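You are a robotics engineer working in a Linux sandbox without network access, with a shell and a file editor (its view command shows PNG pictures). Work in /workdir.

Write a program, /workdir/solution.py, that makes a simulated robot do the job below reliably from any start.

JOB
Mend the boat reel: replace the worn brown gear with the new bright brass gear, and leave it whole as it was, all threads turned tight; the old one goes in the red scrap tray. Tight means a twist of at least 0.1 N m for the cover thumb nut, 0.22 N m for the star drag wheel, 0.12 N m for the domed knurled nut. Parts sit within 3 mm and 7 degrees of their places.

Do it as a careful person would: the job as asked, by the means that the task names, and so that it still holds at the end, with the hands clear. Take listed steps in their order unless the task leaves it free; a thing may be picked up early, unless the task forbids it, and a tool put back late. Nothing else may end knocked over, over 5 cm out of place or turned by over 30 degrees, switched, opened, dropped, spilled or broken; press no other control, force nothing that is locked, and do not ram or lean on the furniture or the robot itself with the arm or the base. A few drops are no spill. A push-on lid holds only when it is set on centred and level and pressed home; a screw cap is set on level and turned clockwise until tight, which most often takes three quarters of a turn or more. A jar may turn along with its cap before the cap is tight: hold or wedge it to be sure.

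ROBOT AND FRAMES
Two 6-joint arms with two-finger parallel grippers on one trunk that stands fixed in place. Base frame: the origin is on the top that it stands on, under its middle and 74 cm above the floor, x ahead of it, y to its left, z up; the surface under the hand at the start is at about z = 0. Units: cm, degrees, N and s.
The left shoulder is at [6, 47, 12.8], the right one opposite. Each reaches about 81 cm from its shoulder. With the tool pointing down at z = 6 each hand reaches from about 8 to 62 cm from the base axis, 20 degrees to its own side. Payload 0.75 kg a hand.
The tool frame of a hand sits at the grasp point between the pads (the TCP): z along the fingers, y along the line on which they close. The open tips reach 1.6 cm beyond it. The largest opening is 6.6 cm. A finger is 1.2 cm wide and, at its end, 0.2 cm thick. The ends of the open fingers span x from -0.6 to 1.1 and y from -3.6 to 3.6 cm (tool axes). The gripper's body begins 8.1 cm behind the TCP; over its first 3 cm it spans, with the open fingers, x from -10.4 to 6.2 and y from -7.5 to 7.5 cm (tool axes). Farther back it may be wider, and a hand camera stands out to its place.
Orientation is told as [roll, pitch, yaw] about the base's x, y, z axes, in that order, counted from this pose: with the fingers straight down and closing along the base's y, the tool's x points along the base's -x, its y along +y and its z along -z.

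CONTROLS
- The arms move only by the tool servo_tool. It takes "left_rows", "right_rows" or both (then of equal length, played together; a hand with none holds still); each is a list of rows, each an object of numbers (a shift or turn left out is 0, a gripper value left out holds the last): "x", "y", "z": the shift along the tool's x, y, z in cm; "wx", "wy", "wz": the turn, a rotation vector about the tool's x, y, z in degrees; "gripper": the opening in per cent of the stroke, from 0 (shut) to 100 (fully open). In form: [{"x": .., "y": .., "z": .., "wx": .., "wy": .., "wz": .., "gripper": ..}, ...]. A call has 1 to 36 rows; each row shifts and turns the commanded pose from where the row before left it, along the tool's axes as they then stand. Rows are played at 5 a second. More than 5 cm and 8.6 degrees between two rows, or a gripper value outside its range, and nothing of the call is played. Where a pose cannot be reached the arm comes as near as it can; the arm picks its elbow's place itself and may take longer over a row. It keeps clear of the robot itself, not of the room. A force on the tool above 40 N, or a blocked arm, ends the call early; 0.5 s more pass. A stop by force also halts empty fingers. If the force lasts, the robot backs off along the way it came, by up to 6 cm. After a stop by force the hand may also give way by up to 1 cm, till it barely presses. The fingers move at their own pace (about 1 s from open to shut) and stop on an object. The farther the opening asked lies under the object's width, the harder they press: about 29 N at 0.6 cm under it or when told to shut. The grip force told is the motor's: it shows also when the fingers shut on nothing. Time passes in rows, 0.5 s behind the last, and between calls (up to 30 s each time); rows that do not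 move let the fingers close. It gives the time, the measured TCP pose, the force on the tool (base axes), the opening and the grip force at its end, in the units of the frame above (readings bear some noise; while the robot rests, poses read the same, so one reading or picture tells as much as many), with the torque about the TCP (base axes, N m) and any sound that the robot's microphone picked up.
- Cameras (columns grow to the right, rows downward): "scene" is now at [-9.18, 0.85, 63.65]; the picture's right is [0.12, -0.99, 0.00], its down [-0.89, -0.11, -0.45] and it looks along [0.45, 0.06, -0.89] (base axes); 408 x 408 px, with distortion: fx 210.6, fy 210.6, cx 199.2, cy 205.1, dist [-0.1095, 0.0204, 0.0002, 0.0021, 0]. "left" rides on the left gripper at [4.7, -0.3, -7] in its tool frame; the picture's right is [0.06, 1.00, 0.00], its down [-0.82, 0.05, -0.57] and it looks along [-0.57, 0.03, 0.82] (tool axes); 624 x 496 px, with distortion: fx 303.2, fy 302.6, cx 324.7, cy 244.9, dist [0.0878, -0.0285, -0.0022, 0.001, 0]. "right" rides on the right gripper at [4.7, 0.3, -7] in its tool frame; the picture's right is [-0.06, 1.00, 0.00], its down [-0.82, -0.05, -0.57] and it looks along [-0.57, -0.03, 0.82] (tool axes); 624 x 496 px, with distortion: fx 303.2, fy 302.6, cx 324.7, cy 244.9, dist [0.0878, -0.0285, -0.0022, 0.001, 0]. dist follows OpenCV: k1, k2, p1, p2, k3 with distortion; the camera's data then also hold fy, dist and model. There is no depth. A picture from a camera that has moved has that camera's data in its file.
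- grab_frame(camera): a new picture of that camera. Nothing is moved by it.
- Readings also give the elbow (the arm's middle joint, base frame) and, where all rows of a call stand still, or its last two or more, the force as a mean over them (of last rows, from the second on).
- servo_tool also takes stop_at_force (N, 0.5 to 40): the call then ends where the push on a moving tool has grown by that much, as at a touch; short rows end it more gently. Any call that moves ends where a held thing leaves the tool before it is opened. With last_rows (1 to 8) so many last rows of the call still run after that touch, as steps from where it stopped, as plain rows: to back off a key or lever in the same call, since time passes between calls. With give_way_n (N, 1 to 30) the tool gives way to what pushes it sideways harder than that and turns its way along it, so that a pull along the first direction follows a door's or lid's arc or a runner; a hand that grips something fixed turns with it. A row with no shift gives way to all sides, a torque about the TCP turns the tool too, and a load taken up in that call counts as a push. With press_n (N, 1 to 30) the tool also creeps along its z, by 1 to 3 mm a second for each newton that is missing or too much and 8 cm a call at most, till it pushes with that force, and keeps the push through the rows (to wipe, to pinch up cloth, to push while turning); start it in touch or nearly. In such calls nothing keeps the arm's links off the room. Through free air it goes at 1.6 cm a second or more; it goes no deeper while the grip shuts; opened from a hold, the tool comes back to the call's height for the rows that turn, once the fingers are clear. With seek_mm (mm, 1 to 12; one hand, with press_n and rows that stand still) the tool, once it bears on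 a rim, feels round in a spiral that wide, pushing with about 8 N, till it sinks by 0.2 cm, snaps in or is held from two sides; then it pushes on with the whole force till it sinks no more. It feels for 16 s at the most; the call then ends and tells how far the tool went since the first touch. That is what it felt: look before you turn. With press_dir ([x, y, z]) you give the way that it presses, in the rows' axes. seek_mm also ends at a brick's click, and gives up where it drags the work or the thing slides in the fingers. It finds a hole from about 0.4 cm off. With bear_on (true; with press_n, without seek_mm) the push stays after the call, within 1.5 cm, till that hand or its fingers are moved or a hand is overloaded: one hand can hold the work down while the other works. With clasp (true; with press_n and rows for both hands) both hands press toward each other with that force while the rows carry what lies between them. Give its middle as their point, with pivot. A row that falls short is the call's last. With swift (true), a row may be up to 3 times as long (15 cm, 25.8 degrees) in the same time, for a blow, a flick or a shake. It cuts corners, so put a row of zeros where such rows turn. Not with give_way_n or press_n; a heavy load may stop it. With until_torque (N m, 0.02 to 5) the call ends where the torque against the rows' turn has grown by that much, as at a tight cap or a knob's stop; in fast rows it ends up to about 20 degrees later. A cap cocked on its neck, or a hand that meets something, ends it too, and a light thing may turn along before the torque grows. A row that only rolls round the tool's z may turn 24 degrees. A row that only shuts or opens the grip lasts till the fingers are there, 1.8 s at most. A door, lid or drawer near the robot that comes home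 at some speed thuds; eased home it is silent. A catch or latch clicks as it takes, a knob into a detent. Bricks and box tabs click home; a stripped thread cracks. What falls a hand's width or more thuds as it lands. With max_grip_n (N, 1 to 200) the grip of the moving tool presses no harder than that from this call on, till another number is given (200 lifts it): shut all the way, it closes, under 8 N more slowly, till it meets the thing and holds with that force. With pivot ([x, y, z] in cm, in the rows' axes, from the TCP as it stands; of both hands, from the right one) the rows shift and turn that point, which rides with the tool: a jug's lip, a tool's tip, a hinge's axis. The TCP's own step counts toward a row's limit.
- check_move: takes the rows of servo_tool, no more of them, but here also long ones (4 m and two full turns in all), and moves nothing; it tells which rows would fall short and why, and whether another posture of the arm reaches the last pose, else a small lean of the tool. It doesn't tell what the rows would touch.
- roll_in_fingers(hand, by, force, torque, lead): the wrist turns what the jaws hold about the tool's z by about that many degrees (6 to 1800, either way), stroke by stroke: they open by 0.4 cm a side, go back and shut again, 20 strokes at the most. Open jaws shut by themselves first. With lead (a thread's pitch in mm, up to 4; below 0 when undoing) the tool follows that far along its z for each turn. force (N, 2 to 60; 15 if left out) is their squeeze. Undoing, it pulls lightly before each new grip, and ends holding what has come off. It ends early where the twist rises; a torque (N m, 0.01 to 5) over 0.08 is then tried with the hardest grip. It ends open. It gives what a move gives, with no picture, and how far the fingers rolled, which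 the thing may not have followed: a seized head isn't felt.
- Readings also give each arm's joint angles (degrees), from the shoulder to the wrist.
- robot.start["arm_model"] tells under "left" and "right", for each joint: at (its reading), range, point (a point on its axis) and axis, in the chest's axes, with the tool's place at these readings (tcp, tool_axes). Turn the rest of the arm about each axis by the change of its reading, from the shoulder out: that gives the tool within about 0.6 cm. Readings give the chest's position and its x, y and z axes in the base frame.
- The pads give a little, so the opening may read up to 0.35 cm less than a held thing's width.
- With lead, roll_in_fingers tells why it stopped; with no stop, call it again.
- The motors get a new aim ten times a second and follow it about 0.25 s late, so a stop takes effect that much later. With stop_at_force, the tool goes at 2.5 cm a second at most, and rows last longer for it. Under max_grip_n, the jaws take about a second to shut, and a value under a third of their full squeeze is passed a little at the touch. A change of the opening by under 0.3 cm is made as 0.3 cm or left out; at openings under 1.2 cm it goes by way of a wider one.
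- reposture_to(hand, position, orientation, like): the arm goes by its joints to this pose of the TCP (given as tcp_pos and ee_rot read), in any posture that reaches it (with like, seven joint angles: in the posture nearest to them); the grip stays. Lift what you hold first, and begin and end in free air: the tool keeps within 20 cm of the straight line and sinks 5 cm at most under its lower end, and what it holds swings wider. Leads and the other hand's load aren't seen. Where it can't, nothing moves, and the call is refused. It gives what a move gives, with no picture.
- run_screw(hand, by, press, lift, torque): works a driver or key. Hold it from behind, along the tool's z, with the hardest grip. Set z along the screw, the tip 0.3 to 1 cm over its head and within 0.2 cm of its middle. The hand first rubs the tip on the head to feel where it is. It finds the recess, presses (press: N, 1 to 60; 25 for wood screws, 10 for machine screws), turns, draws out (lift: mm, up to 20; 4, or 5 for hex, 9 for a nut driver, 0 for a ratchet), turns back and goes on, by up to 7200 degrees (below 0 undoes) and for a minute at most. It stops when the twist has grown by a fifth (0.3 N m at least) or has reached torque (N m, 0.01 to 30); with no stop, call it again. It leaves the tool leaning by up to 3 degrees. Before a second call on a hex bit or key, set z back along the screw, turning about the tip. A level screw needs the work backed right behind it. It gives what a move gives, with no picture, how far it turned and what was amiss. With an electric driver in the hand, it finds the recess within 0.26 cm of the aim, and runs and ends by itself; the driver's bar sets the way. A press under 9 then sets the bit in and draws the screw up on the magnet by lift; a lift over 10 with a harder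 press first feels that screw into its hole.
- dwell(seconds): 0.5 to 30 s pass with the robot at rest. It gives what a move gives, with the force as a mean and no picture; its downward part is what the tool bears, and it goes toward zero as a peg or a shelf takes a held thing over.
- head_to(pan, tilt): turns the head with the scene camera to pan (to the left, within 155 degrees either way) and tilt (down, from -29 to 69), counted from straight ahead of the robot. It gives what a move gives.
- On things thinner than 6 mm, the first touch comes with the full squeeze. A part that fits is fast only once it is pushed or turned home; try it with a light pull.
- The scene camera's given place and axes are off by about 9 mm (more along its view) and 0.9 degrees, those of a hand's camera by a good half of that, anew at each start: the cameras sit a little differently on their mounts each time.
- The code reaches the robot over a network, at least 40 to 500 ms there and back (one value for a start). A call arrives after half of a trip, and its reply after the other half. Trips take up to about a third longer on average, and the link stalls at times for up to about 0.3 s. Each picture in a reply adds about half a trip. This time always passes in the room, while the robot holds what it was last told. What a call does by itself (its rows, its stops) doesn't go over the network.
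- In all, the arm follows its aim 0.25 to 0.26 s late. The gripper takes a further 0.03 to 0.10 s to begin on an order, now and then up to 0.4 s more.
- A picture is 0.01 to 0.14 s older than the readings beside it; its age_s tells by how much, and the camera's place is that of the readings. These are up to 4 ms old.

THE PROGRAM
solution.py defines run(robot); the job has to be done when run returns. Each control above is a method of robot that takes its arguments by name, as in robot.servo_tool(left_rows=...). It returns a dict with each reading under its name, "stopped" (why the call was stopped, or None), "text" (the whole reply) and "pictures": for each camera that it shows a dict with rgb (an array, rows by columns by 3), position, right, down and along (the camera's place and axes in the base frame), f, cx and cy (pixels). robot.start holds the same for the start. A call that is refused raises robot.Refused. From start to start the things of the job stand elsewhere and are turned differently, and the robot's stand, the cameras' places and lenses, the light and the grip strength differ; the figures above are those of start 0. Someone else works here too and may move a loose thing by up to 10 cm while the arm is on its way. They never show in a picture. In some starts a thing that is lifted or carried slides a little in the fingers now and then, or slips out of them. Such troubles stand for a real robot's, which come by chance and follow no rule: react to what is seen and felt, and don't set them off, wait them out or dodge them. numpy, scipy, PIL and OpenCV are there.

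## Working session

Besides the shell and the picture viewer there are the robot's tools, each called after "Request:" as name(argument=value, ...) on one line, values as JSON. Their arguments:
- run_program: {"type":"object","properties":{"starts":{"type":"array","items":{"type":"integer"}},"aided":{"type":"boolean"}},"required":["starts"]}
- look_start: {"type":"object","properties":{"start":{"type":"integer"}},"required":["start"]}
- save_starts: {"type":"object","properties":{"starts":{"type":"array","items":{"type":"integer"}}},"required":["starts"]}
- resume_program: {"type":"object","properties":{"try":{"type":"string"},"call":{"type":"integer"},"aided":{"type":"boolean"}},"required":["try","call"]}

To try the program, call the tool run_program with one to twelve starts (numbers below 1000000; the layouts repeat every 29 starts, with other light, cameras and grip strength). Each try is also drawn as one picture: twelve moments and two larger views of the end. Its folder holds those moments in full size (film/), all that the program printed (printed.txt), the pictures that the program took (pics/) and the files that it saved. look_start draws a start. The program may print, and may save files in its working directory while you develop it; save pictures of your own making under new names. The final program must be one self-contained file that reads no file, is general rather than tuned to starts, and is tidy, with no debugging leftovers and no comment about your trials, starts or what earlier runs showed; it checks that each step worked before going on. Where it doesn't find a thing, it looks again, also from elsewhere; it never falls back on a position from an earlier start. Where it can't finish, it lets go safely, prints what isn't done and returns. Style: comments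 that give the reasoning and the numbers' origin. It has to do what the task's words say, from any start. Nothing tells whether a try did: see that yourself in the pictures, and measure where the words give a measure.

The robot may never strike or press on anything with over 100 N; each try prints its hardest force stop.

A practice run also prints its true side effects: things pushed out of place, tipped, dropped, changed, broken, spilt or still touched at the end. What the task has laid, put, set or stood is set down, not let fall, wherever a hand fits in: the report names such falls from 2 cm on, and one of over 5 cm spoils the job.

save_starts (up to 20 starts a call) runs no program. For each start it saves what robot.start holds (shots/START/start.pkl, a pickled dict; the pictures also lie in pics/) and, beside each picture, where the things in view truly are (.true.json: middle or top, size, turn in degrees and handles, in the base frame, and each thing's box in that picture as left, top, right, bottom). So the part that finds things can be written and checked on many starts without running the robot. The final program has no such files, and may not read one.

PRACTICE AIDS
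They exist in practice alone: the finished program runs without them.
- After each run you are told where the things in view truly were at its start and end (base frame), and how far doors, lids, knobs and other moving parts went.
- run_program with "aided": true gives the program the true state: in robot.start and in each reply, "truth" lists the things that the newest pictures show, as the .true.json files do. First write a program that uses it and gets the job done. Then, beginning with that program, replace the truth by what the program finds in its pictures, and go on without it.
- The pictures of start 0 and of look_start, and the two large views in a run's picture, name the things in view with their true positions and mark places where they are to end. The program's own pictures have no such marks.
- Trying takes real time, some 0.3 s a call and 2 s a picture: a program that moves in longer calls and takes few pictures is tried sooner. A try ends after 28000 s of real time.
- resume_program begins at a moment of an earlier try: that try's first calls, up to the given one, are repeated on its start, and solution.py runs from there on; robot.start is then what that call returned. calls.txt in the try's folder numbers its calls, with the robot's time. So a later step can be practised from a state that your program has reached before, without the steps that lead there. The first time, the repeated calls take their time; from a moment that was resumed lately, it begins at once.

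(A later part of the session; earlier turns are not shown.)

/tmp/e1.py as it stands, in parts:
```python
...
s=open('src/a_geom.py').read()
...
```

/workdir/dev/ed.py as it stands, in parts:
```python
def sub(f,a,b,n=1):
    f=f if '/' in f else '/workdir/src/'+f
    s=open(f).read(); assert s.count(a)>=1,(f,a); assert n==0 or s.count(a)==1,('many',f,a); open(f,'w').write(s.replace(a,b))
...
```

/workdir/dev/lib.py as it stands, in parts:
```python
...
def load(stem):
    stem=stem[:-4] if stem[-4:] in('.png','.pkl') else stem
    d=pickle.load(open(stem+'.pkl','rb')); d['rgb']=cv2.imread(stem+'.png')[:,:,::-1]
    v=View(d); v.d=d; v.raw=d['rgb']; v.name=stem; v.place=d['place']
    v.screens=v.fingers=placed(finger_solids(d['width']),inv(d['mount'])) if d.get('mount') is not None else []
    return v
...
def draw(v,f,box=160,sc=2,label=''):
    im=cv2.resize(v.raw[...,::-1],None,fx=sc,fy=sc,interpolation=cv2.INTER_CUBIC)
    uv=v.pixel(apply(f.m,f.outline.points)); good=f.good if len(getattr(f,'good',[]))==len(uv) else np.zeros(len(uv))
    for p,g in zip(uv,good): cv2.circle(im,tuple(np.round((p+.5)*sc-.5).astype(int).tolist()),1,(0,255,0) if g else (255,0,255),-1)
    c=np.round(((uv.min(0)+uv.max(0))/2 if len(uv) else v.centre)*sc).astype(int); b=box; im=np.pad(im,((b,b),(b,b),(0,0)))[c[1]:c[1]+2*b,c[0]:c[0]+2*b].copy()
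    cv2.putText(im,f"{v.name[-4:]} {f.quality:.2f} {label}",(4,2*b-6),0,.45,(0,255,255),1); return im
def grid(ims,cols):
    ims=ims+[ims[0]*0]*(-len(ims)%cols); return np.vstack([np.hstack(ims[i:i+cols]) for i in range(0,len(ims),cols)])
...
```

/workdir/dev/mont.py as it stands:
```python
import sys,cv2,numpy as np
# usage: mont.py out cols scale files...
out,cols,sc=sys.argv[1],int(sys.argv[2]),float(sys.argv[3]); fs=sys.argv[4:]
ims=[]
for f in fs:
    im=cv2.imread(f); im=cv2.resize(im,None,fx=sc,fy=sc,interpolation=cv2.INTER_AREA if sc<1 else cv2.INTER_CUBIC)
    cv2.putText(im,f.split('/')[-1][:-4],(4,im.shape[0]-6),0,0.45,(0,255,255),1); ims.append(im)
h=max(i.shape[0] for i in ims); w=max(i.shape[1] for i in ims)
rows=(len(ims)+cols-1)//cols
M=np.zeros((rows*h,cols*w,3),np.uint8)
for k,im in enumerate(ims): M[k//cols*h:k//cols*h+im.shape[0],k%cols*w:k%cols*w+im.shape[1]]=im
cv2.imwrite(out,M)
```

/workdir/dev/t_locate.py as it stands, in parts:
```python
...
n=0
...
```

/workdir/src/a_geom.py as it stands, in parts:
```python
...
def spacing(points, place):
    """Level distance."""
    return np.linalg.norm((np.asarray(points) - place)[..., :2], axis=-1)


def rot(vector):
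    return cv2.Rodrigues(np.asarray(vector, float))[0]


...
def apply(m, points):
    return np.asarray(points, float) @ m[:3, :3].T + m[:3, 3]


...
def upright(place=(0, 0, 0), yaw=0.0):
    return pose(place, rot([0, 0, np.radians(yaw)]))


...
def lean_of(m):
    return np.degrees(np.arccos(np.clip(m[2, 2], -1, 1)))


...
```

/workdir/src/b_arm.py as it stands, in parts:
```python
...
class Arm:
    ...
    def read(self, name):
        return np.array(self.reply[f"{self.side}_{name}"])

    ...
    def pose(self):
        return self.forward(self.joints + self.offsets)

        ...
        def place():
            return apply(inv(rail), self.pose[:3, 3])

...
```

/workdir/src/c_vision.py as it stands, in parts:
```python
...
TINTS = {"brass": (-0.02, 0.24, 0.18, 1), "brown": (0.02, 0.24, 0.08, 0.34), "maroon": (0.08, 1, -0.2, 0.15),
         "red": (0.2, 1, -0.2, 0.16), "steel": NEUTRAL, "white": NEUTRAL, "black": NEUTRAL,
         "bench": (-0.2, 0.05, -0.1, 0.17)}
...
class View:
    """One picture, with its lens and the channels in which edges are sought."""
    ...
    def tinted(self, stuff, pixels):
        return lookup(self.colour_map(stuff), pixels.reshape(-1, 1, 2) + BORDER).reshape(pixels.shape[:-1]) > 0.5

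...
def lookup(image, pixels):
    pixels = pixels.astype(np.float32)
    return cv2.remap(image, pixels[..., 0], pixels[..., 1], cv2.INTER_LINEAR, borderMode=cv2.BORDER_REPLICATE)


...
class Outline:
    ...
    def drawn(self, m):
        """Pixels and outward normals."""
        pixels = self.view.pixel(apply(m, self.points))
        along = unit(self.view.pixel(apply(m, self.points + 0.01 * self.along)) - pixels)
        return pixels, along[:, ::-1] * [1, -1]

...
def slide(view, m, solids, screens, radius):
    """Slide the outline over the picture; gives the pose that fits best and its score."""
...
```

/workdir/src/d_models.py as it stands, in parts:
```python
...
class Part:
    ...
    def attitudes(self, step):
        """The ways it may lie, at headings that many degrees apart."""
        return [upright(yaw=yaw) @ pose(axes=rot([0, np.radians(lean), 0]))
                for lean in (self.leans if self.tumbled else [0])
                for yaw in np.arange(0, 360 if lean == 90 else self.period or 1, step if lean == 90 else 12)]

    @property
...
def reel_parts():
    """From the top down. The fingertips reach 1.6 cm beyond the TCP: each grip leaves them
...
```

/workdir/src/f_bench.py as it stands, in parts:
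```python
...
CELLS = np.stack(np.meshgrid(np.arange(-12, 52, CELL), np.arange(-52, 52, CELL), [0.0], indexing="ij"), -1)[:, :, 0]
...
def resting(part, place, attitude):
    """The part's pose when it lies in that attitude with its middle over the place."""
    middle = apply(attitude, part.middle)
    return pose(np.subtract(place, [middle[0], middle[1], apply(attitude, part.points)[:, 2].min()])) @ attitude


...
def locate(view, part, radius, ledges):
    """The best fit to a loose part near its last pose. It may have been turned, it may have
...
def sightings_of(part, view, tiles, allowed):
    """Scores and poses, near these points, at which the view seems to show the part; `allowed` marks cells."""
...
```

```bash
cd /workdir && cat src/c_vision.py
```

```text
# ----------------------------------------------------------------------------
# Seeing: outlines of simple solids are fitted to the edges in a picture
# ----------------------------------------------------------------------------

# Limits of redness and yellowness (see View), wide enough for the cameras' colour casts.
NEUTRAL = (-0.08, 0.08, -0.1, 0.15)
TINTS = {"brass": (-0.02, 0.24, 0.18, 1), "brown": (0.02, 0.24, 0.08, 0.34), "maroon": (0.08, 1, -0.2, 0.15),
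         "red": (0.2, 1, -0.2, 0.16), "steel": NEUTRAL, "white": NEUTRAL, "black": NEUTRAL,
         "bench": (-0.2, 0.05, -0.1, 0.17)}
TINTS["teeth"] = TINTS["brass"]
GREYS = ("steel", "white")
TOOTH = 0.314   # from one tooth of the new gear to the next (module 1)
BORDER = 70     # pixels; the farthest that an outline is slid


def circle(radius, middle=(0, 0), corners=32):
    angles = np.arange(corners) * 2 * np.pi / corners
    return np.c_[np.cos(angles), np.sin(angles)] * radius / np.cos(np.pi / corners) ** 0.5 + middle


def box(x0, x1, y0, y1):
    return np.array([[x0, y0], [x1, y0], [x1, y1], [x0, y1]], float)


class Solid:
    """A convex body between two level outlines, with sample points along its edges.

    `edges` names those worth looking for: b(ottom), t(op), s(ides). Small letters count
    where the edge is part of the silhouette, capitals also where it is a crease."""

    def __init__(self, stuff, z0, z1, low, high=None, edges="bts", per_side=1, per_upright=3):
        count = len(low)
        a = np.c_[low, np.full(count, z0)]
        b = np.c_[low if high is None else high, np.full(count, z1)]
        next_a, next_b = np.roll(a, -1, 0), np.roll(b, -1, 0)
        sides, up = unit(np.cross(next_a - a + next_b - b, b - a)), np.tile([0, 0, 1.0], (count, 1))
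        self.stuff, self.corners = stuff, np.vstack([a, b])
        self.normals = np.vstack([sides, [0, 0, 1], [0, 0, -1]])
        self.reach = np.r_[(sides * a).sum(1), z1, -z0]
        rows = [np.zeros((0, 13))]     # point, direction, the two faces' normals, crease flag
        for key, p, q, one, other, n in (("b", a, next_a, sides, -up, per_side),
                                         ("t", b, next_b, sides, up, per_side),
                                         ("s", a, b, sides, np.roll(sides, 1, 0), per_upright)):
            if key in edges.lower():
                rows += [np.c_[p + t * (q - p), unit(q - p), one, other, np.full(count, key.upper() in edges)]
                         for t in (np.arange(n) + 0.5) / n]
        self.samples = np.vstack(rows)

    def moved(self, m):
        new = object.__new__(Solid)
        new.stuff, new.corners, new.normals = self.stuff, apply(m, self.corners), self.normals @ m[:3, :3].T
        new.reach = self.reach + new.normals @ m[:3, 3]
        turned = (self.samples[:, :12].reshape(-1, 3) @ m[:3, :3].T).reshape(-1, 12)
        new.samples = np.c_[turned[:, :3] + m[:3, 3], turned[:, 3:], self.samples[:, 12]]
        return new

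    def gaps(self, points):
        """About how far the points lie outside the body."""
        return (points @ self.normals.T - self.reach).max(1)

    def entry(self, eye, rays, shrink=0.0):
        """How far along each ray the body begins (infinite for a miss)."""
        slope = rays @ self.normals.T
        at = (self.reach - shrink - self.normals @ eye) / np.where(np.abs(slope) < 1e-9, 1e-9, slope)
        enter, leave = np.where(slope < 0, at, -1e9).max(1), np.where(slope >= 0, at, 1e9).min(1)
        return np.where((enter < leave) & (leave > 0), enter, np.inf)


def placed(solids, m):
    return [solid.moved(m) for solid in solids]


class View:
    """One picture, with its lens and the channels in which edges are sought."""

    def __init__(self, picture):
        self.focal = np.array([picture["f"], picture.get("fy", picture["f"])])
        self.centre = np.array([picture["cx"], picture["cy"]])
        self.bend = np.array(picture.get("dist", np.zeros(5)), float)
        self.place = pose(picture["position"], nearest_rotation(
            np.c_[picture["right"], picture["down"], picture["along"]]))
        self.screens = []
        self.rgb = cv2.GaussianBlur(np.asarray(picture["rgb"], np.float32), (0, 0), 0.7)
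        self.size = np.array(self.rgb.shape[1::-1])
        r, g, b = self.rgb.transpose(2, 0, 1)
        # These two ratios ignore shadows; only the green bench has a negative redness.
        self.redness, self.yellowness = (r - g) / (r + g + 20), (g - b) / (g + b + 20)
        # Scaled so that a slope of 1 a pixel stands clear of the grain in every channel.
        self.channels = np.dstack([2.5 * np.sqrt(g + 10), 0.6 * (r - g), 0.25 * (g - b), 200 * self.redness])
        self.maps, self.colours = None, {}
        # Grey things are 0.04 redder than the bench, unless glare has whitened it.
        bright = g > 0.7 * np.percentile(g[::4, ::4], 75)
        bench = np.percentile(cv2.blur(self.redness, (5, 5))[bright][::9], 20)
        self.washed_out = np.median(g[bright][::9]) > 235
        self.least_grey = -1 if self.washed_out else min(bench + 0.02, 0.005)

    def pixel(self, points):
        depth = np.maximum(points[..., 2], 0.3)
        x, y = np.clip(points[..., 0] / depth, -1.5, 1.5), np.clip(points[..., 1] / depth, -1.3, 1.3)
        (k1, k2, p1, p2, _), r2 = self.bend, x * x + y * y
        gain = 1 + r2 * (k1 + k2 * r2)
        return self.centre + self.focal * np.stack([x * gain + 2 * p1 * x * y + p2 * (r2 + 2 * x * x),
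                                                    y * gain + p1 * (r2 + 2 * y * y) + 2 * p2 * x * y], -1)

    def ray(self, pixels):
        pixels = np.array(pixels, float)
        rays = np.concatenate([(pixels - self.centre) / self.focal, np.ones_like(pixels[..., :1])], -1)
        for _ in range(12):
            rays[..., :2] += (pixels - self.pixel(rays)) / self.focal
        return rays

    def shows(self, pixels, margin=4):
        return ((pixels > margin) & (pixels < self.size - 1 - margin)).all(-1)

    def where(self, points):
        """The pixels of points in the base frame."""
        return self.pixel(apply(inv(self.place), points))

    def sees(self, points, margin=4):
        points = apply(inv(self.place), points)
        hidden = [screen.entry(np.zeros(3), points, -0.1) < 1 for screen in self.screens]
        return self.shows(self.pixel(points), margin) & (points[:, 2] > 1) & ~np.any(hidden, 0)

    def colour_map(self, stuff):
        if stuff not in self.colours:
            (r0, r1, y0, y1), red, yellow = TINTS[stuff], self.redness, self.yellowness
            right = (r0 < red) & (red < r1) & (y0 < yellow) & (yellow < y1)
            if stuff in GREYS:
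                right &= cv2.blur(red, (3, 3)) > self.least_grey
            self.colours[stuff] = np.pad(right.astype(np.float32), BORDER, "edge")
        return self.colours[stuff]

    def tinted(self, stuff, pixels):
        return lookup(self.colour_map(stuff), pixels.reshape(-1, 1, 2) + BORDER).reshape(pixels.shape[:-1]) > 0.5

    def glares(self, pixels):
        return lookup(self.rgb, pixels[None])[0].min(1) > 245

    def share(self, stuff, points):
        """Which share of these points, as far as they are seen, has that colour."""
        points = points[self.sees(points)]
        return float(self.tinted(stuff, self.where(points)).mean()) if len(points) else np.nan

    def slopes(self, pixels, normals, radius):
        """The channels' slopes across each edge point, at every half pixel within the radius."""
        steps = np.arange(-radius - 1.5, radius + 1.51, 0.5)
        across = pixels[:, None] + steps[:, None] * normals[:, None]
        along = (normals[:, ::-1] * [1, -1])[:, None]
        values = sum(lookup(self.channels, across + k * along) for k in (-1, 0, 1)) / 3
        return steps[2:-2], (values[:, 4:] - values[:, :-4]) / 2

    def ripple(self, pixels, normals, steps, teeth):
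        """At the same steps: how strongly the picture swings along the edge, once a tooth."""
        across = pixels[:, None] + steps[:, None] * normals[:, None]
        wave = sum(np.exp(2j * np.pi * t) * np.cos(np.pi * t / 2) ** 2
                   * lookup(self.channels, across + t * teeth[:, None]) for t in np.arange(-5, 6) / 6)
        return np.linalg.norm(wave[..., :3], axis=2) / 2

    def edge_maps(self):
        """For eight directions, and then for any: is there such an edge within two pixels?"""
        if self.maps is None:
            dy, dx = np.gradient(cv2.GaussianBlur(self.channels, (0, 0), 1.0), axis=(0, 1))
            weight = np.float32([1, 1, 1, 0.3])
            xx, xy, yy = (dx * dx) @ weight, (dx * dy) @ weight, (dy * dy) @ weight
            edges = []
            for angle in np.arange(8) * np.pi / 8:
                c, s = float(np.cos(angle)), float(np.sin(angle))
                along = np.abs(c * c * xx + 2 * c * s * xy + s * s * yy)
                edges.append(np.sqrt(np.abs(xx + yy - along)) - 2 * np.sqrt(along))
            edges.append(np.sqrt(xx + yy) - 0.5)
            widened = [cv2.dilate(np.clip(edge / 1.5, 0, 1), np.ones((3, 3))) for edge in edges]
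            self.maps = [np.pad(cv2.GaussianBlur(edge, (0, 0), 1.5), BORDER) for edge in widened]
        return self.maps


def lookup(image, pixels):
    pixels = pixels.astype(np.float32)
    return cv2.remap(image, pixels[..., 0], pixels[..., 1], cv2.INTER_LINEAR, borderMode=cv2.BORDER_REPLICATE)


def best_peak(steps, strength, merit):
    """Place (to a fraction of a pixel) and height of each row's best local maximum."""
    peaks = np.zeros_like(strength)
    peaks[:, 1:-1] = (strength[:, 1:-1] >= strength[:, :-2]) & (strength[:, 1:-1] > strength[:, 2:])
    best, rows = np.clip((peaks * merit).argmax(1), 1, len(steps) - 2), np.arange(len(strength))
    a, b, c = (strength[rows, best + k] for k in (-1, 0, 1))
    return steps[best] + 0.25 * np.clip((a - c) / (a - 2 * b + c - 1e-6), -1, 1), b * peaks[rows, best]


class Outline:
    """The edge points of some solids that a camera can see; m takes them to its frame.

    `screens` are other solids, in the camera's frame, that may hide them."""

    def __init__(self, view, m, solids, screens):
        self.view = view
        table = np.vstack([solid.samples for solid in solids])
        stuff = np.concatenate([np.full(len(solid.samples), solid.stuff) for solid in solids])
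        eye, seen = inv(m)[:3, 3], apply(m, table[:, :3])
        rays = table[:, :3] - eye
        one, other = (table[:, 6:9] * rays).sum(1) < 0, (table[:, 9:12] * rays).sum(1) < 0
        rim = one != other
        use = np.flatnonzero((rim | one & (table[:, 12] > 0)) & view.shows(view.pixel(seen)) & (seen[:, 2] > 1))
        rays = rays[use]
        out = unit(np.cross(rays, table[use, 3:6]))
        out *= np.sign((out * (table[use, 6:9] + table[use, 9:12])).sum(1))[:, None]
        bodies = list(solids) + placed(screens, inv(m))
        # An edge with the same stuff just beyond it (2.5 pixels out) does not show.
        beside = rays + out * np.linalg.norm(rays, axis=1)[:, None] * 2.5 / view.focal[0]
        hits = np.array([body.entry(eye, beside) for body in bodies])
        backdrop = np.where(np.isfinite(hits.min(0)), np.array([b.stuff for b in bodies])[hits.argmin(0)], "")
        keep = np.min([body.entry(eye, rays, 0.02) for body in bodies], 0) > 1
        keep &= ~rim[use] | (backdrop != stuff[use])
        self.index = use[keep]
        self.points, self.stuff, self.rim = table[self.index, :3], stuff[self.index], rim[self.index]
        self.along = unit(np.cross(rays[keep], out[keep]))

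    def drawn(self, m):
        """Pixels and outward normals."""
        pixels = self.view.pixel(apply(m, self.points))
        along = unit(self.view.pixel(apply(m, self.points + 0.01 * self.along)) - pixels)
        return pixels, along[:, ::-1] * [1, -1]

    def teeth(self, m):
        """Which points lie on teeth big enough to show, and a tooth's step in the picture."""
        step = self.view.pixel(apply(m, self.points + TOOTH * self.along)) - self.view.pixel(apply(m, self.points))
        shown = (self.stuff == "teeth") & (np.linalg.norm(step, axis=1) > 4.5)
        return shown, step[shown]

    def tint(self, m):
        """The share of the outline that has the right colour just inside it. Much in the room is
        grey, so a grey rim counts only where it stands out against something else."""
        view, (pixels, normals) = self.view, self.drawn(m)
        inside, outside = pixels - 2.5 * normals, pixels + 3.5 * normals
        greener = np.subtract(*lookup(view.redness, np.array([inside, outside]))) > 0.02
        dull = np.isin(self.stuff, GREYS) & self.rim & view.tinted("steel", outside) & ~view.glares(outside) & ~greener
        right = [(view.tinted(stuff, inside) & ~dull)[self.stuff == stuff] for stuff in set(self.stuff) & set(TINTS)]
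        return float(np.concatenate(right).mean()) if right else 0.0

    def matches(self, m, radius):
        """The nearest clear edge to each point, its normal and a weight."""
        pixels, normals = self.drawn(m)
        steps, slopes = self.view.slopes(pixels, normals, radius)
        # The cream stand differs from the bench by hue alone, and a shadow runs beside it.
        strength = np.where((self.stuff == "cream")[:, None], np.maximum(-slopes[..., 3], 0),
                            np.linalg.norm(slopes[..., :3], axis=2))
        shown, teeth = self.teeth(m)
        if shown.any():
            strength[shown] = self.view.ripple(pixels[shown], normals[shown], steps, teeth)
        merit = np.minimum(strength, 6) * np.exp(-(steps / radius) ** 2)
        shift, height = best_peak(steps, strength, merit)
        return pixels + shift[:, None] * normals, normals, np.clip(height - 0.6, 0, 1)


def slide(view, m, solids, screens, radius):
    """Slide the outline over the picture; gives the pose that fits best and its score."""
    outline = Outline(view, m, solids, screens)
    pixels, normals = outline.drawn(m)
    if len(pixels) < 12:
        return m, 0.0
    radius = min(int(radius), BORDER)
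    span = 2 * radius + 1

    def total(images, points):
        corners = np.round(points).astype(int) + BORDER - radius
        return sum(image[y:y + span, x:x + span] for image, (x, y) in zip(images, corners))

    kinds = np.round(np.arctan2(normals[:, 0], -normals[:, 1]) * 8 / np.pi).astype(int) % 8
    kinds[outline.teeth(m)[0]] = 8
    score = total([view.edge_maps()[kind] for kind in kinds], pixels)
    probes = np.flatnonzero(np.isin(outline.stuff, list(TINTS)))[::3]
    tinted = total(map(view.colour_map, outline.stuff[probes]), (pixels - 2.5 * normals)[probes])
    score *= np.minimum(1, 0.3 + tinted / max(len(probes), 1))
    y, x = np.unravel_index(score.argmax(), score.shape)
    before, after = unit(view.ray(pixels.mean(0) + np.array([[0, 0], [x - radius, y - radius]])))
    return pose(axes=rot(np.cross(before, after))) @ m, score.max() / (len(pixels) + 10)


class Fit:
    """Refines the pose m of some solids in the camera's frame, by robust least squares.

    `expected` is the pose known beforehand, `doubt` its spread along and about the solids'
    own axes (cm, degrees). `quality` is the share of the outline that lies on an edge; where
    glare has whitened the picture, a missing edge counts less. `evidence` adds the colour and the
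    outline's length, and counts holes and hubs threefold: they tell which way up a part lies."""

    def __init__(self, view, m, solids, screens, expected, doubt, radii=(7, 5, 3, 2, 2)):
        prior = np.diag(np.r_[doubt[:3], np.radians(doubt[3:])] ** -2.0)
        self.m, self.quality, self.tint, self.evidence, self.firmness = m, 0.0, 0.0, 0.0, prior
        for radius in radii:
            outline = Outline(view, m, solids, screens)
            if len(outline.points) < 12:
                return
            targets, normals, weight = outline.matches(m, radius)
            for _ in range(4):
                pixels = view.pixel(apply(m, outline.points))
                miss = ((pixels - targets) * normals).sum(1)
                jac = 1e4 * np.stack([((view.pixel(apply(m @ from_six(1e-4 * axis), outline.points)) - pixels)
                                       * normals).sum(1) for axis in np.eye(6)], 1)
                # Neighbouring points share their errors, so each counts a quarter.
                trust = 0.25 * weight / (1 + (miss / (0.35 * radius)) ** 2) ** 2
                self.firmness = jac.T @ (trust[:, None] * jac) + prior
                pull = jac.T @ (trust * miss) + prior @ to_six(inv(expected) @ m)
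                m = m @ from_six(-np.linalg.solve(self.firmness, pull))
        good = (weight > 0.3) & (np.abs(miss) < 1.2)
        self.good, self.outline = good, outline  #D
        counted, marks = 1 - 0.65 * (~good & view.glares(pixels)), 1 + 2 * np.isin(outline.stuff, ("ring", "hub"))
        self.m, self.quality, self.tint = m, good.sum() / counted.sum(), outline.tint(m)
        self.evidence = marks @ good / (marks @ counted + 30) * min(1, self.tint + 0.3)


# The straight edges of a finger's silhouette, in the tool's frame with y counted from the
# jaw (triangulated from pictures at several openings): ends, and the stretch that is used.
FINGER_EDGES = [((1.94, 2.159, -3.25), (1.0, 0.126, 1.35), np.linspace(0.2, 0.94, 16)),
                ((0.945, -0.053, 1.35), (0.045, -0.053, 1.35), np.linspace(0.2, 0.8, 5)),
                ((0.045, -0.055, 1.35), (-1.98, 0.516, -4.25), np.linspace(0.05, 0.85, 20))]


@lru_cache
def finger_solids(opening):
    """The fingers and their carriers, a little oversize, for what they hide."""
    solids = []
    for side in (1, -1):
        def cut(x0, x1, y0, y1):
            return box(x0, x1, *sorted([side * (opening / 2 + y0), side * (opening / 2 + y1)]))
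        solids += [Solid("black", -4.25, 1.45, cut(-2.2, 2.2, 0.42, 2.7), cut(-0.05, 1.1, -0.12, 0.25), ""),
                   Solid("black", -6.3, -4.15, cut(-2.6, 3.1, 0.45, 4), cut(-2.2, 2.8, 0.45, 4), "")]
    return solids


def finger_outline(view, mount, opening):
    """Points of both fingers' edges in the camera's frame, and their outward normals."""
    points = np.vstack([np.add(a, t[:, None] * np.subtract(b, a)) for a, b, t in FINGER_EDGES])
    along = np.vstack([np.tile(unit(np.subtract(b, a)), (len(t), 1)) for a, b, t in FINGER_EDGES])
    points, mirror = points + [0, opening / 2, 0], np.array([1, -1, 1])
    points, along = np.vstack([points * mirror, points]), np.vstack([along * mirror, -along])
    seen = apply(inv(mount), points)
    along = unit(view.pixel(apply(inv(mount), points + 0.01 * along)) - view.pixel(seen))
    return seen, along[:, ::-1] * [1, -1]


def find_mount(views, openings, mount):
    """The camera's true pose on the hand, from the black fingers at several openings."""
    ticks = np.arange(-1.8, 1.81, 0.2)     # over three times the stated error of the mount
    grid = np.stack(np.meshgrid(ticks, ticks, ticks), -1).reshape(-1, 3)
    for shifts, gap in ((grid, 9), (grid / 5, 3)):
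        score = 0
        for view, opening in zip(views, openings):
            points, normals = finger_outline(view, mount, opening)
            pixels = view.pixel(points - (shifts @ mount[:3, :3])[:, None])
            light = np.log(cv2.GaussianBlur(view.rgb.max(2), (0, 0), gap / 2.5) + 20)
            score += (lookup(light, pixels + gap * normals) - lookup(light, pixels - gap * normals)).sum(1)
        mount = pose(shifts[score.argmax()]) @ mount
    for radius in (8, 4, 3):
        found = []
        for view, opening in zip(views, openings):
            points, normals = finger_outline(view, mount, opening)
            pixels = view.pixel(points)
            steps, slopes = view.slopes(pixels, normals, radius)
            rise = slopes[..., 0] * lookup(view.channels[..., 0], pixels[:, None] + steps[:, None] * normals[:, None])
            shift, height = best_peak(steps, rise, rise)
            found.append((pixels + shift[:, None] * normals, normals, (height > 15) & view.shows(pixels, 6)))

        def misses(x):     # the camera's pose, then the error of each opening (0.5 mm or so)
            parts = [((view.pixel(finger_outline(view, mount @ from_six(x[:6]), opening + slack)[0]) - targets)
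                      * normals).sum(1)[usable]
                     for view, opening, slack, (targets, normals, usable) in zip(views, openings, x[6:], found)]
            return np.concatenate(parts + [np.repeat(x[6:], 40) * 4])

        best = least_squares(misses, np.zeros(6 + len(views)), loss="cauchy", f_scale=radius / 5)
        mount = mount @ from_six(best.x[:6])
    return mount, float(np.mean(np.abs(best.fun) < 1))
```

```bash
cd /workdir && ls runs/049_start293/pics | grep scene.png | head -5; python3 dev/mont.py m.png 3 1 runs/049_start293/p0127.png runs/049_start293/p0133.png runs/049_start293/p0142.png $(ls runs/049_start293/pics/*scene.png | sed -n 2,4p); cat src/e_eye.py
```

```text
000_scene.png
005_scene.png
165_scene.png
168_scene.png
171_scene.png
class Hand(Arm):
    """An arm with its camera."""

    def __init__(self, robot, side):
        super().__init__(robot, side)
        self.mount = None       # the camera's pose on the hand
        self.reel = None        # the reel's pose, as this arm's readings have it
        self.sightings = []

    def look(self):
        view = View(self.robot.grab_frame(camera=self.side)["pictures"][self.side])
        if self.mount is None:
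            self.mount = inv(self.pose) @ view.place
        view.place = self.pose @ self.mount
        view.screens = placed(finger_solids(self.width), inv(self.mount))
        return view

    def holds(self, part):
        return abs(self.width - part.width) < 0.4

    def reach_down(self, part, goal, *tolerances):
        """Lower the open fingers round the part; they may meet the ground just short of the goal."""
        if not self.creep(goal, 0.4):
            short = -apply(inv(goal), self.pose[:3, 3])[2]
            if short > 0.45:
                raise Trouble(f"the fingers do not get down round the {part.name}")
            goal = backed(goal, short)
        self.settle(goal, *tolerances)

    def close_on(self, part):
        self.relax()
        for _ in range(3):      # a call ends early when the part shifts into the grip
            if not self.play([self.aim] * 3, 0):
                break
        if not self.holds(part):
            raise Trouble(f"the fingers did not get hold of the {part.name}")

    def calibrate_camera(self):
        views, openings = [], []
        for opening in (1.6, 3.2, 4.8, STROKE):
            self.grip(opening)
            views.append(self.look())
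            openings.append(self.width)
        self.mount, quality = find_mount(views, openings, self.mount)
        return quality

    def calibrate_joints(self, reel):
        """Joint offsets (and the reel's place) that explain all sightings of the level reel."""
        def misses(x):
            parts = [x[:6] / np.radians(1.5)]
            for joints, m, firmness in self.sightings:
                miss = to_six(inv(upright([x[6], x[7], 0], x[8])) @ self.forward(joints + x[:6]) @ self.mount @ m)
                # What offsets cannot explain (play, sag) comes to 0.7 mm and 0.15 degrees.
                spread = np.linalg.inv(firmness) + np.diag(np.r_[[0.07] * 3, np.radians([0.15] * 3)] ** 2)
                parts.append(np.linalg.solve(np.linalg.cholesky(spread), miss))
            return np.concatenate(parts)
        x = least_squares(misses, np.r_[self.offsets, reel[:2, 3], yaw_of(reel)], loss="soft_l1", f_scale=2).x
        self.offsets = x[:6]
        return upright([x[6], x[7], 0], x[8])
```

View /workdir/m.png

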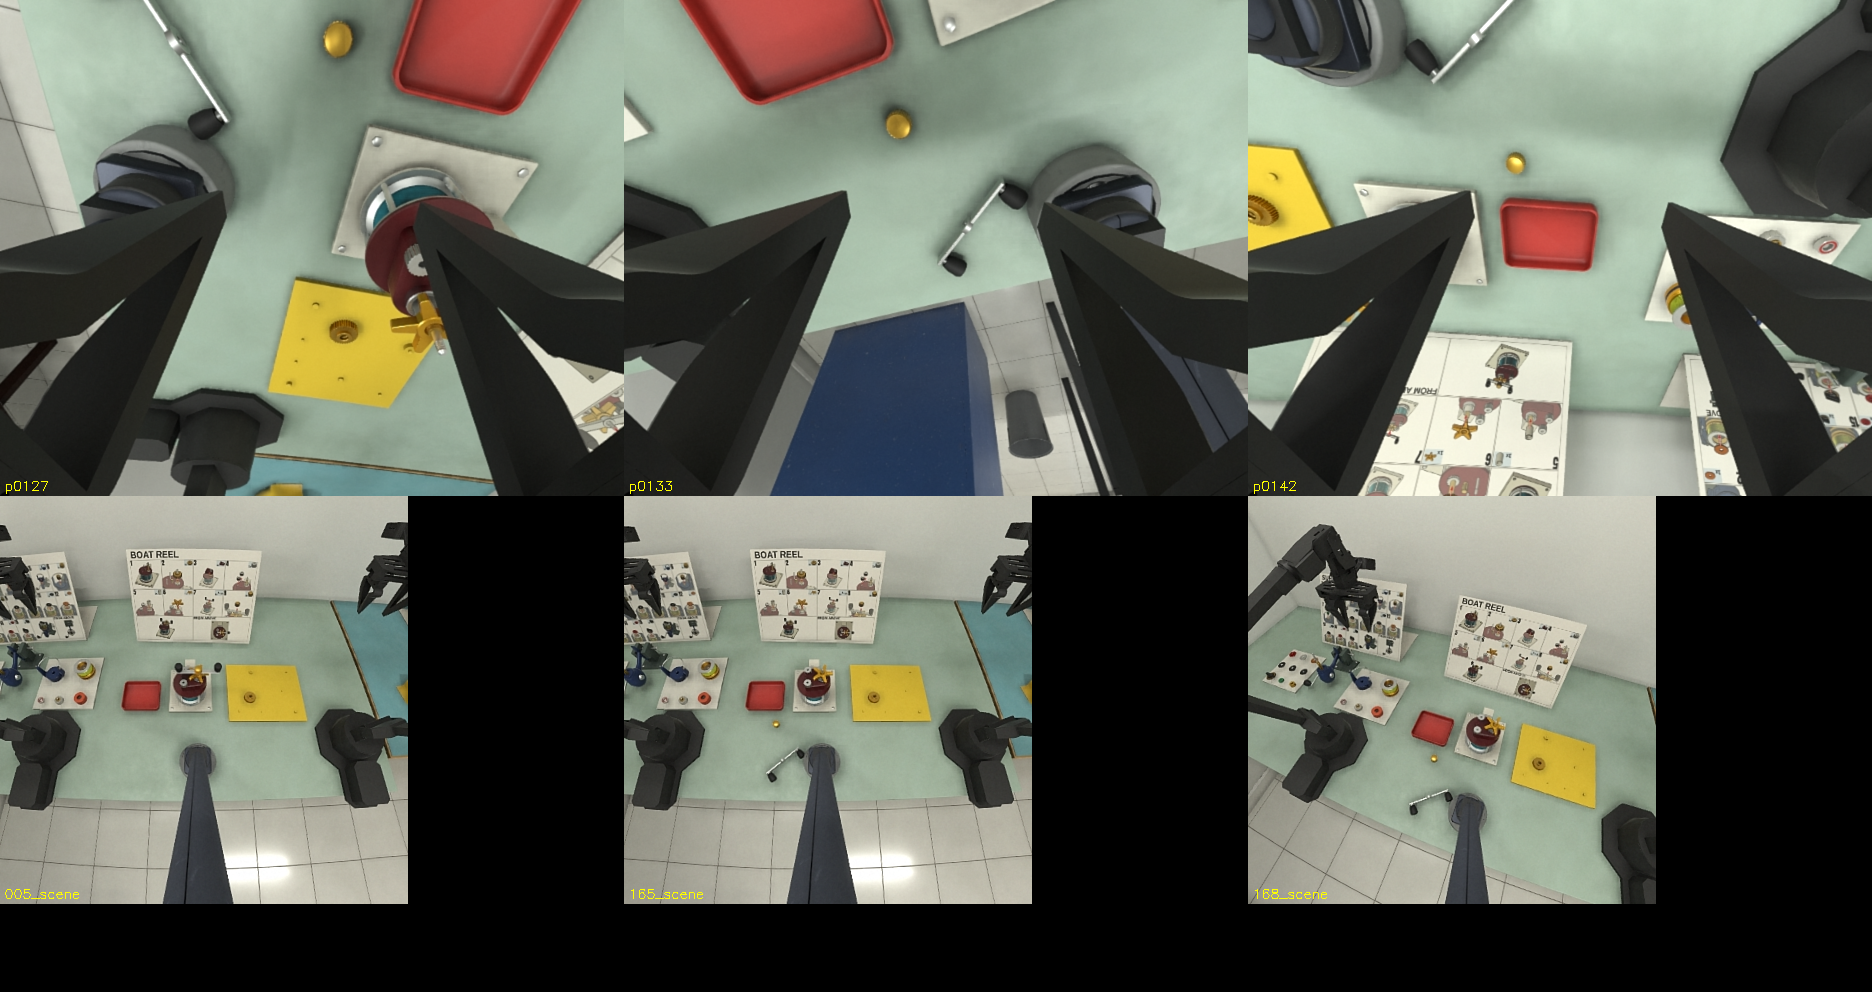

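```bash
cd /workdir && cat dev/lib.py dev/ed.py dev/t_locate.py dev/t_right.py dev/embed.py; ls dev; cat src/a_geom.py | sed -n 1,40p
```

```text
import glob,pickle,os,sys
for f in sorted(glob.glob('/workdir/src/[a-g]_*.py')): exec(compile(open(f).read(),f,'exec'))
np.set_printoptions(precision=2,suppress=True,linewidth=200)
def load(stem):
    stem=stem[:-4] if stem[-4:] in('.png','.pkl') else stem
    d=pickle.load(open(stem+'.pkl','rb')); d['rgb']=cv2.imread(stem+'.png')[:,:,::-1]
    v=View(d); v.d=d; v.raw=d['rgb']; v.name=stem; v.place=d['place']
    v.screens=v.fingers=placed(finger_solids(d['width']),inv(d['mount'])) if d.get('mount') is not None else []
    return v
def d6(M): return np.r_[M[:3,3],np.degrees(rotvec(M))]
def draw(v,f,box=160,sc=2,label=''):
    im=cv2.resize(v.raw[...,::-1],None,fx=sc,fy=sc,interpolation=cv2.INTER_CUBIC)
    uv=v.pixel(apply(f.m,f.outline.points)); good=f.good if len(getattr(f,'good',[]))==len(uv) else np.zeros(len(uv))
    for p,g in zip(uv,good): cv2.circle(im,tuple(np.round((p+.5)*sc-.5).astype(int).tolist()),1,(0,255,0) if g else (255,0,255),-1)
    c=np.round(((uv.min(0)+uv.max(0))/2 if len(uv) else v.centre)*sc).astype(int); b=box; im=np.pad(im,((b,b),(b,b),(0,0)))[c[1]:c[1]+2*b,c[0]:c[0]+2*b].copy()
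    cv2.putText(im,f"{v.name[-4:]} {f.quality:.2f} {label}",(4,2*b-6),0,.45,(0,255,255),1); return im
def grid(ims,cols):
    ims=ims+[ims[0]*0]*(-len(ims)%cols); return np.vstack([np.hstack(ims[i:i+cols]) for i in range(0,len(ims),cols)])
def bundle(obs,model,p,sig={},radii=(6,4,3,2,2,2),minq=.3):
    "obs: dicts v,m,exp,doubt,screens"
    p=dict(p); p0=dict(p); K=[k for k in p if sig.get(k,.2)>0]
    for r in radii:
        H=np.diag([1/sig.get(k,.2)**2 for k in K]); g=H@np.array([p[k]-p0[k] for k in K])
        S=model(p); dE=[np.vstack([s.samples for s in model({**p,k:p[k]+1e-3})])[:,:3] for k in K]
        for o in obs:
            v=o['v']; f=o['f']=Fit(v,o['m'],S,o['screens'],o['exp'],o['doubt'],radii=(r,r)); M=o['m']=f.m
            if f.quality<minq*(r<4) or len(f.outline.points)<12: continue
            X=f.outline.points; tg,n,w=f.outline.matches(M,r); uv=v.pixel(apply(M,X)); e=((uv-tg)*n).sum(1); W=.25*w/(1+(e/(.4*r))**2)**2
            Jp=np.stack([((v.pixel(apply(M@from_six(d*1e-4),X))-uv)*n).sum(1)*1e4 for d in np.eye(6)],1)
            Jm=np.stack([((v.pixel(apply(M,d[f.outline.index]))-uv)*n).sum(1)*1e3 for d in dE],1)
            P=np.diag(np.r_[o['doubt'][:3],np.radians(o['doubt'][3:])]**-2.)
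            rhs=Jp.T@(W[:,None]*np.c_[Jm,e]); rhs[:,-1]+=P@to_six(inv(o['exp'])@M)
            A=np.linalg.solve(Jp.T@(W[:,None]*Jp)+P,rhs); B=Jm.T@(W[:,None]*(np.c_[Jm,e]-Jp@A))
            H+=B[:,:-1]; g+=B[:,-1]
        for k,d in zip(K,np.linalg.solve(H,g)): p[k]-=d
    print(len(obs),'q',np.mean([o['f'].quality for o in obs]).round(2),'dict('+','.join(f'{k}={v:.2f}' for k,v in p.items())+')')
    return p
def sub(f,a,b,n=1):
    f=f if '/' in f else '/workdir/src/'+f
    s=open(f).read(); assert s.count(a)>=1,(f,a); assert n==0 or s.count(a)==1,('many',f,a); open(f,'w').write(s.replace(a,b))
def between(f,a,b,new):
    f=f if '/' in f else '/workdir/src/'+f
    s=open(f).read(); i=s.index(a); j=s.index(b,i+1) if b else len(s); open(f,'w').write(s[:i]+new+s[j:])
exec(open('/workdir/dev/lib.py').read())
import re,time
from multiprocessing import Pool
cv2.setNumThreads(1)
KEYS={'domed nut':'domed','handle':'twin','star drag wheel':'star','spacer sleeve':'sleeve','far thumb nut':'thumb','near thumb nut':'thumb','cover':'case','worn gear':'worn','new gear':'bright'}
def one(a):
    d,pic,name,xy=a; part={p.name:p for p in reel_parts()}[name]; v=load(d+'/'+pic); reel=v.d['reel']
    T=[t for t in v.d['truth'] or [] if 'centre' in t and KEYS[name] in t['name']]
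    t=min(T,key=lambda t:spacing(np.array(t['centre']),np.r_[xy,0]),default=None)
    real=t is not None and spacing(np.array(t['centre']),np.r_[xy,0])<3
    if real and t['tilt']>45: xy=np.array(t['centre'][:2])
    part.tumbled=(not real) or t['tilt']>45 or TUMBLE
    part.pose=resting(part,[*xy,0.4],upright(yaw=t['yaw']+90 if real else 0))
    ledges=placed(FRAME,reel); v.screens=v.screens+placed(ledges,inv(v.place)); t0=time.time()
    f=locate(v,part,3,ledges); m=v.place@f.m; c=apply(m,part.middle)
    return d[5:],pic,name,real,f.quality,f.tint,f.evidence,spacing(c,np.r_[xy,0]),lean_of(m),t['tilt'] if real else -1,time.time()-t0
TUMBLE='-t' in sys.argv
A=[]
for run in sys.argv[1:]:
  for d in sorted(x[:-8] for x in glob.glob(f'runs/{run}/log.txt')):
    for l in open(d+'/log.txt'):
        m=re.match(r'\[\d+\] onbench (p\d+) (.*?) [\d.]+ \[\s*(\S+)\s+(\S+)',l)
        if m and os.path.exists(f'{d}/{m[1]}.pkl'): A.append((d,m[1],m[2],np.array([float(m[3]),float(m[4])])))
R=Pool(os.cpu_count()).map(one,A,4); pickle.dump(R,open('/tmp/R.pkl','wb'))
for name in KEYS:
    r=np.array([x[4:7]+x[-1:] for x in R if x[2]==name and x[3] and 'start2'!=x[0][4:]])
    if len(r): print(name,len(r),'q',np.percentile(r[:,0],[2,50]),'tint',np.percentile(r[:,1],[2,50]),'ev',np.percentile(r[:,2],[2,50]),'t',r[:,3].max().round(1))
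n=0
for x in R:
    alike=x[2] in('spacer sleeve','star drag wheel'); dl=abs(wrap(x[8]-x[9],180 if alike else 360))
    if not x[3] and x[4]>.45 or x[3] and (x[6]<.42 or x[7]>2 or dl>9):
        n+=1
        if n<60: print(x[0],x[1],x[2][:9],'real' if x[3] else 'FALSE','q%.2f t%.2f e%.2f d%.1f L%.0f/%d'%x[4:10])
def run(robot):
    robot=Spy(robot); S=pickle.loads(STATE_BYTES); job=load_job(robot,S)
    try:
      for part in [job.stack[k] for k in (0,4,3)]:
        part.tumbled=True; log('STEP',part.name)
        try: job.do(job.remove if part is not job.worn else job.scrap,part,10)
        except Trouble as e: log('GAVE UP',e); job.leave()
        dump()
      save_job(job,'end')
    except Exception as t: import traceback; log(traceback.format_exc()); print(t)
import sys,base64,zlib,pickle
b=open(sys.argv[1],'rb').read()
open('/workdir/solution.py','a').write(f"\nSTATE_BYTES=zlib.decompress(base64.b64decode({base64.b64encode(zlib.compress(b))!r}))\n")
ba.py
ba0.py
base0.py
base1.py
crop.py
e1.py
e2.py
e3.py
e4.py
e5.py
e6.py
ed.py
edge0.py
embed.py
fing.py
g1.py
g2.py
g3.py
hooks.py
inhand.py
kin0.py
lg.py
lib.py
m1.py
m2.py
main.py
main_short.py
mont.py
plot.py
poses.pkl
r1.py
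r2.py
r3.py
reel0.py
s1.py
s2.py
s3.py
s4.py
sum.py
t_check.py
t_drop.py
t_foreign.py
t_lean.py
t_locate.py
t_pad.py
t_right.py
t_search.py
t_shape.py
t_shots.py
tr.py
vis0.py
x0.py
x1.py
x2.py
x3.py
x4.py
x5.py
x6.py
x7.py
x8.py
x9.py
"""Replace the worn drive gear of a boat reel.

The reel is stripped from the top down (domed nut, handle, star drag wheel, spacer sleeve,
two thumb nuts, cover) and the parts are laid on the bench. The worn gear goes into the
scrap tray, the new one onto the shaft, and the rest goes back in the reverse order.

The parts fit their pins within a millimetre or so, while the arms' readings are off by
many times that. So a hand first finds its camera's place from its own fingers, and its
joints' offsets from several views of the reel. Before every close move it fits the known
outlines of the reel and of the held part to one picture, so that only their relative place
counts. A step that fails raises Trouble; the part is then sought again and the step repeated.
"""

from contextlib import suppress
from functools import lru_cache

import cv2
import numpy as np
from scipy.optimize import least_squares
from scipy.spatial.transform import Rotation

# ----------------------------------------------------------------------------
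# Poses: 4 x 4 matrices, lengths in cm
# ----------------------------------------------------------------------------

FINGERS_DOWN = np.diag([-1.0, 1.0, -1.0])


def unit(v):
    return v / (np.linalg.norm(v, axis=-1, keepdims=True) + 1e-12)


def spacing(points, place):
    """Level distance."""
    return np.linalg.norm((np.asarray(points) - place)[..., :2], axis=-1)


def rot(vector):
    return cv2.Rodrigues(np.asarray(vector, float))[0]
```

```bash
cd /workdir && cat dev/t_search.py | head -40; nproc; python3 - <<'E'
exec(open('dev/ed.py').read())
sub('d_models.py','''        """The ways it may lie, at headings that many degrees apart."""
        return [upright(yaw=yaw) @ pose(axes=rot([0, np.radians(lean), 0]))
                for lean in (self.leans if self.tumbled else [0])
                for yaw in np.arange(0, 360 if lean == 90 else self.period or 1, step if lean == 90 else 12)]
''','''        """The ways it may lie, at headings that many degrees apart, or 8 mm at its rim if that is less."""
        step = min(step, np.degrees(0.8 / self.radius))
        return [upright(yaw=yaw) @ pose(axes=rot([0, np.radians(lean), 0]))
                for lean in (self.leans if self.tumbled else [0])
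                for yaw in np.arange(0, 360 if lean == 90 else self.period or 1, step if lean == 90 else min(step, 12))]
''')
E
cat > /tmp/t1.py <<'E'
exec(open('/workdir/dev/lib.py').read())
import time,json
from multiprocessing import Pool
cv2.setNumThreads(1)
def one(n):
    part=reel_parts()[1]; part.tumbled=True
    if n[0]=='p': v=load('runs/049_start293/'+n)
    else:
        d=json.load(open(f'runs/049_start293/pics/{n}_scene.json')); d['rgb']=cv2.imread(f'runs/049_start293/pics/{n}_scene.png')[:,:,::-1]; v=View(d)
    tiles = CELLS[::6, ::6].reshape(-1, 3) + [0, 0, 0.4]
    allowed=(spacing(CELLS,0)>6)&(spacing(CELLS,0)<36); t=time.time()
    S=sorted(sightings_of(part,v,tiles,allowed),key=lambda s:-s[0])
    return n,round(time.time()-t),[(round(s,2),apply(m,part.middle),round(lean_of(m))) for s,m in S[:1]+[x for x in S if spacing(apply(x[1],part.middle),(0,10,0))>4][:1]]
for r in Pool(4).map(one,['p0127','p0130','p0133','p0142','p0144','165','168','171']): print(r)
E
python3 /tmp/t1.py
```

```text
exec(open('/workdir/dev/lib.py').read())
import re,time
KEYS={'domed nut':'domed','handle':'twin','star drag wheel':'star','spacer sleeve':'sleeve','far thumb nut':'thumb','near thumb nut':'thumb','cover':'case','worn gear':'worn','new gear':'bright'}
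P={p.name:p for p in reel_parts()}
for run in sys.argv[1:]:
  for d in glob.glob(f'runs/{run}'):
    seen=0
    for l in open(d+'/log.txt'):
        m=re.match(r'\[\d+\] search (.*) (p\d+) ',l)
        if not m: continue
        seen+=1
        if seen>14 or 'cover' in m[1]: continue
        part=P[m[1]]; part.tumbled=True; v=load(d+'/'+m[2]); reel=v.d['reel']
        tiles=CELLS[::6,::6].reshape(-1,3)+[0,0,.4]
        for solid in placed(FRAME,reel):
            tops=np.c_[tiles[:,:2],np.full(len(tiles),solid.corners[:,2].max())]
            tiles=np.where((solid.gaps(tops)<0.05)[:,None],np.maximum(tiles,tops),tiles)
        v.screens=v.screens+placed(FRAME,inv(v.place)@reel); t=time.time()
        F=sightings_of(part,v,tiles,(spacing(CELLS,0)>7)&(spacing(CELLS,(15,0,0))<33)); T=np.array([t['centre'] for t in v.d['truth'] if 'centre' in t and KEYS[part.name] in t['name']]+[[99,99,0]])
        out=[]
        for s,g in F:
            c=apply(g,part.middle)
            if all(spacing(c,o[1])>2 for o in out): out.append((s,c,lean_of(g)))
        print(d[5:],m[2],part.name[:8],f'{time.time()-t:.1f}s',len(T)-1,' | '.join(f"{s:.2f} {c[0]:.0f},{c[1]:.0f} L{l:.0f} {'OK' if spacing(T,c).min()<2.2 else 'x'}" for s,c,l in out[:3]))
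2
('p0127', 55, [(np.float64(0.49), array([-0.39, 10.78,  1.45]), 90), (np.float64(0.41), array([23.37, 10.39,  1.45]), 90)])
('p0130', 31, [(np.float64(0.45), array([25.07, 10.03,  1.45]), 90), (np.float64(0.45), array([25.07, 10.03,  1.45]), 90)])
('p0133', 31, [(np.float64(0.58), array([-0.46, 10.44,  1.45]), 90), (np.float64(0.43), array([-6.81,  5.49,  1.45]), 90)])
('p0142', 36, [(np.float64(0.75), array([-0.62, 10.61,  1.45]), 90), (np.float64(0.46), array([24.18, 10.31,  1.45]), 90)])
('p0144', 31, [(np.float64(0.39), array([25.03, 10.59,  1.45]), 90), (np.float64(0.39), array([25.03, 10.59,  1.45]), 90)])
('165', 88, [(np.float64(0.6), array([-11.25, -10.67,   1.45]), 90), (np.float64(0.6), array([-11.25, -10.67,   1.45]), 90)])
('168', 83, [(np.float64(0.61), array([23.11, 10.48,  1.45]), 90), (np.float64(0.61), array([23.11, 10.48,  1.45]), 90)])
('171', 72, [(np.float64(0.58), array([-11.58,  25.11,   1.45]), 90), (np.float64(0.58), array([-11.58,  25.11,   1.45]), 90)])
```

```bash
cd /workdir && cat > /tmp/t2.py <<'E'
exec(open('/workdir/dev/lib.py').read())
import time,json
ims=[]
for n in ['p0127','p0133','p0142','165','168']:
    part=reel_parts()[1]; part.tumbled=True
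    if n[0]=='p': v=load('runs/049_start293/'+n)
    else:
        d=json.load(open(f'runs/049_start293/pics/{n}_scene.json')); d['rgb']=cv2.imread(f'runs/049_start293/pics/{n}_scene.png')[:,:,::-1]; v=View(d); v.raw=d['rgb']; v.name=n
    part.pose=resting(part,[-.4,10.5,0],upright())
    f=locate(v,part,3,[]); m=v.place@f.m; o=f.outline
    px,nr=o.drawn(f.m)
    print(n,round(f.quality,2),round(f.tint,2),round(f.evidence,2),round(slide(v,f.m,part.solids,v.screens,2)[1],2),apply(m,part.middle),round(lean_of(m)),{s:(int((o.stuff==s).sum()),round(f.good[o.stuff==s].mean(),2),round(v.tinted(s,px-2.5*nr)[o.stuff==s].mean(),2) if s in TINTS else 0, np.percentile(lookup(v.rgb[...,1],(px-2.5*nr)[None])[0][o.stuff==s],[50,90]).round()) for s in map(str,set(o.stuff))},np.percentile(v.rgb[::4,::4,1],75))
    ims.append(draw(v,f,200,3 if n[0]=='p' else 6))
cv2.imwrite('m.png',grid(ims,5))
E
python3 /tmp/t2.py
```

```text
p0127 0.66 0.62 0.49 0.56 [-0.54 10.58  1.03] 90 {'steel': (80, np.float64(0.55), np.float64(0.48), array([124., 228.])), 'black': (36, np.float64(0.92), np.float64(1.0), array([35., 50.]))} 179.7662
p0133 0.79 0.78 0.68 0.57 [-0.63 10.48  1.02] 90 {'steel': (118, np.float64(0.71), np.float64(0.69), array([157., 199.])), 'black': (72, np.float64(0.92), np.float64(1.0), array([42., 59.]))} 173.73836
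p0142 0.86 0.95 0.69 0.65 [-0.5  10.55  1.03] 90 {'steel': (89, np.float64(0.82), np.float64(0.96), array([206., 253.])), 'black': (35, np.float64(0.97), np.float64(1.0), array([36., 47.]))} 200.49352
165 0.96 0.63 0.78 0.5 [ 0.01 10.92  1.05] 90 {'steel': (138, np.float64(0.95), np.float64(0.45), array([150., 178.])), 'black': (66, np.float64(1.0), np.float64(1.0), array([39., 47.])), 'ring': (13, np.float64(0.85), 0, array([164., 174.]))} 181.09486
168 0.97 0.62 0.78 0.53 [-0.21 10.85  1.02] 90 {'steel': (138, np.float64(0.96), np.float64(0.44), array([156., 190.])), 'black': (66, np.float64(1.0), np.float64(1.0), array([40., 48.])), 'ring': (13, np.float64(0.85), 0, array([171., 185.]))} 183.98575
```

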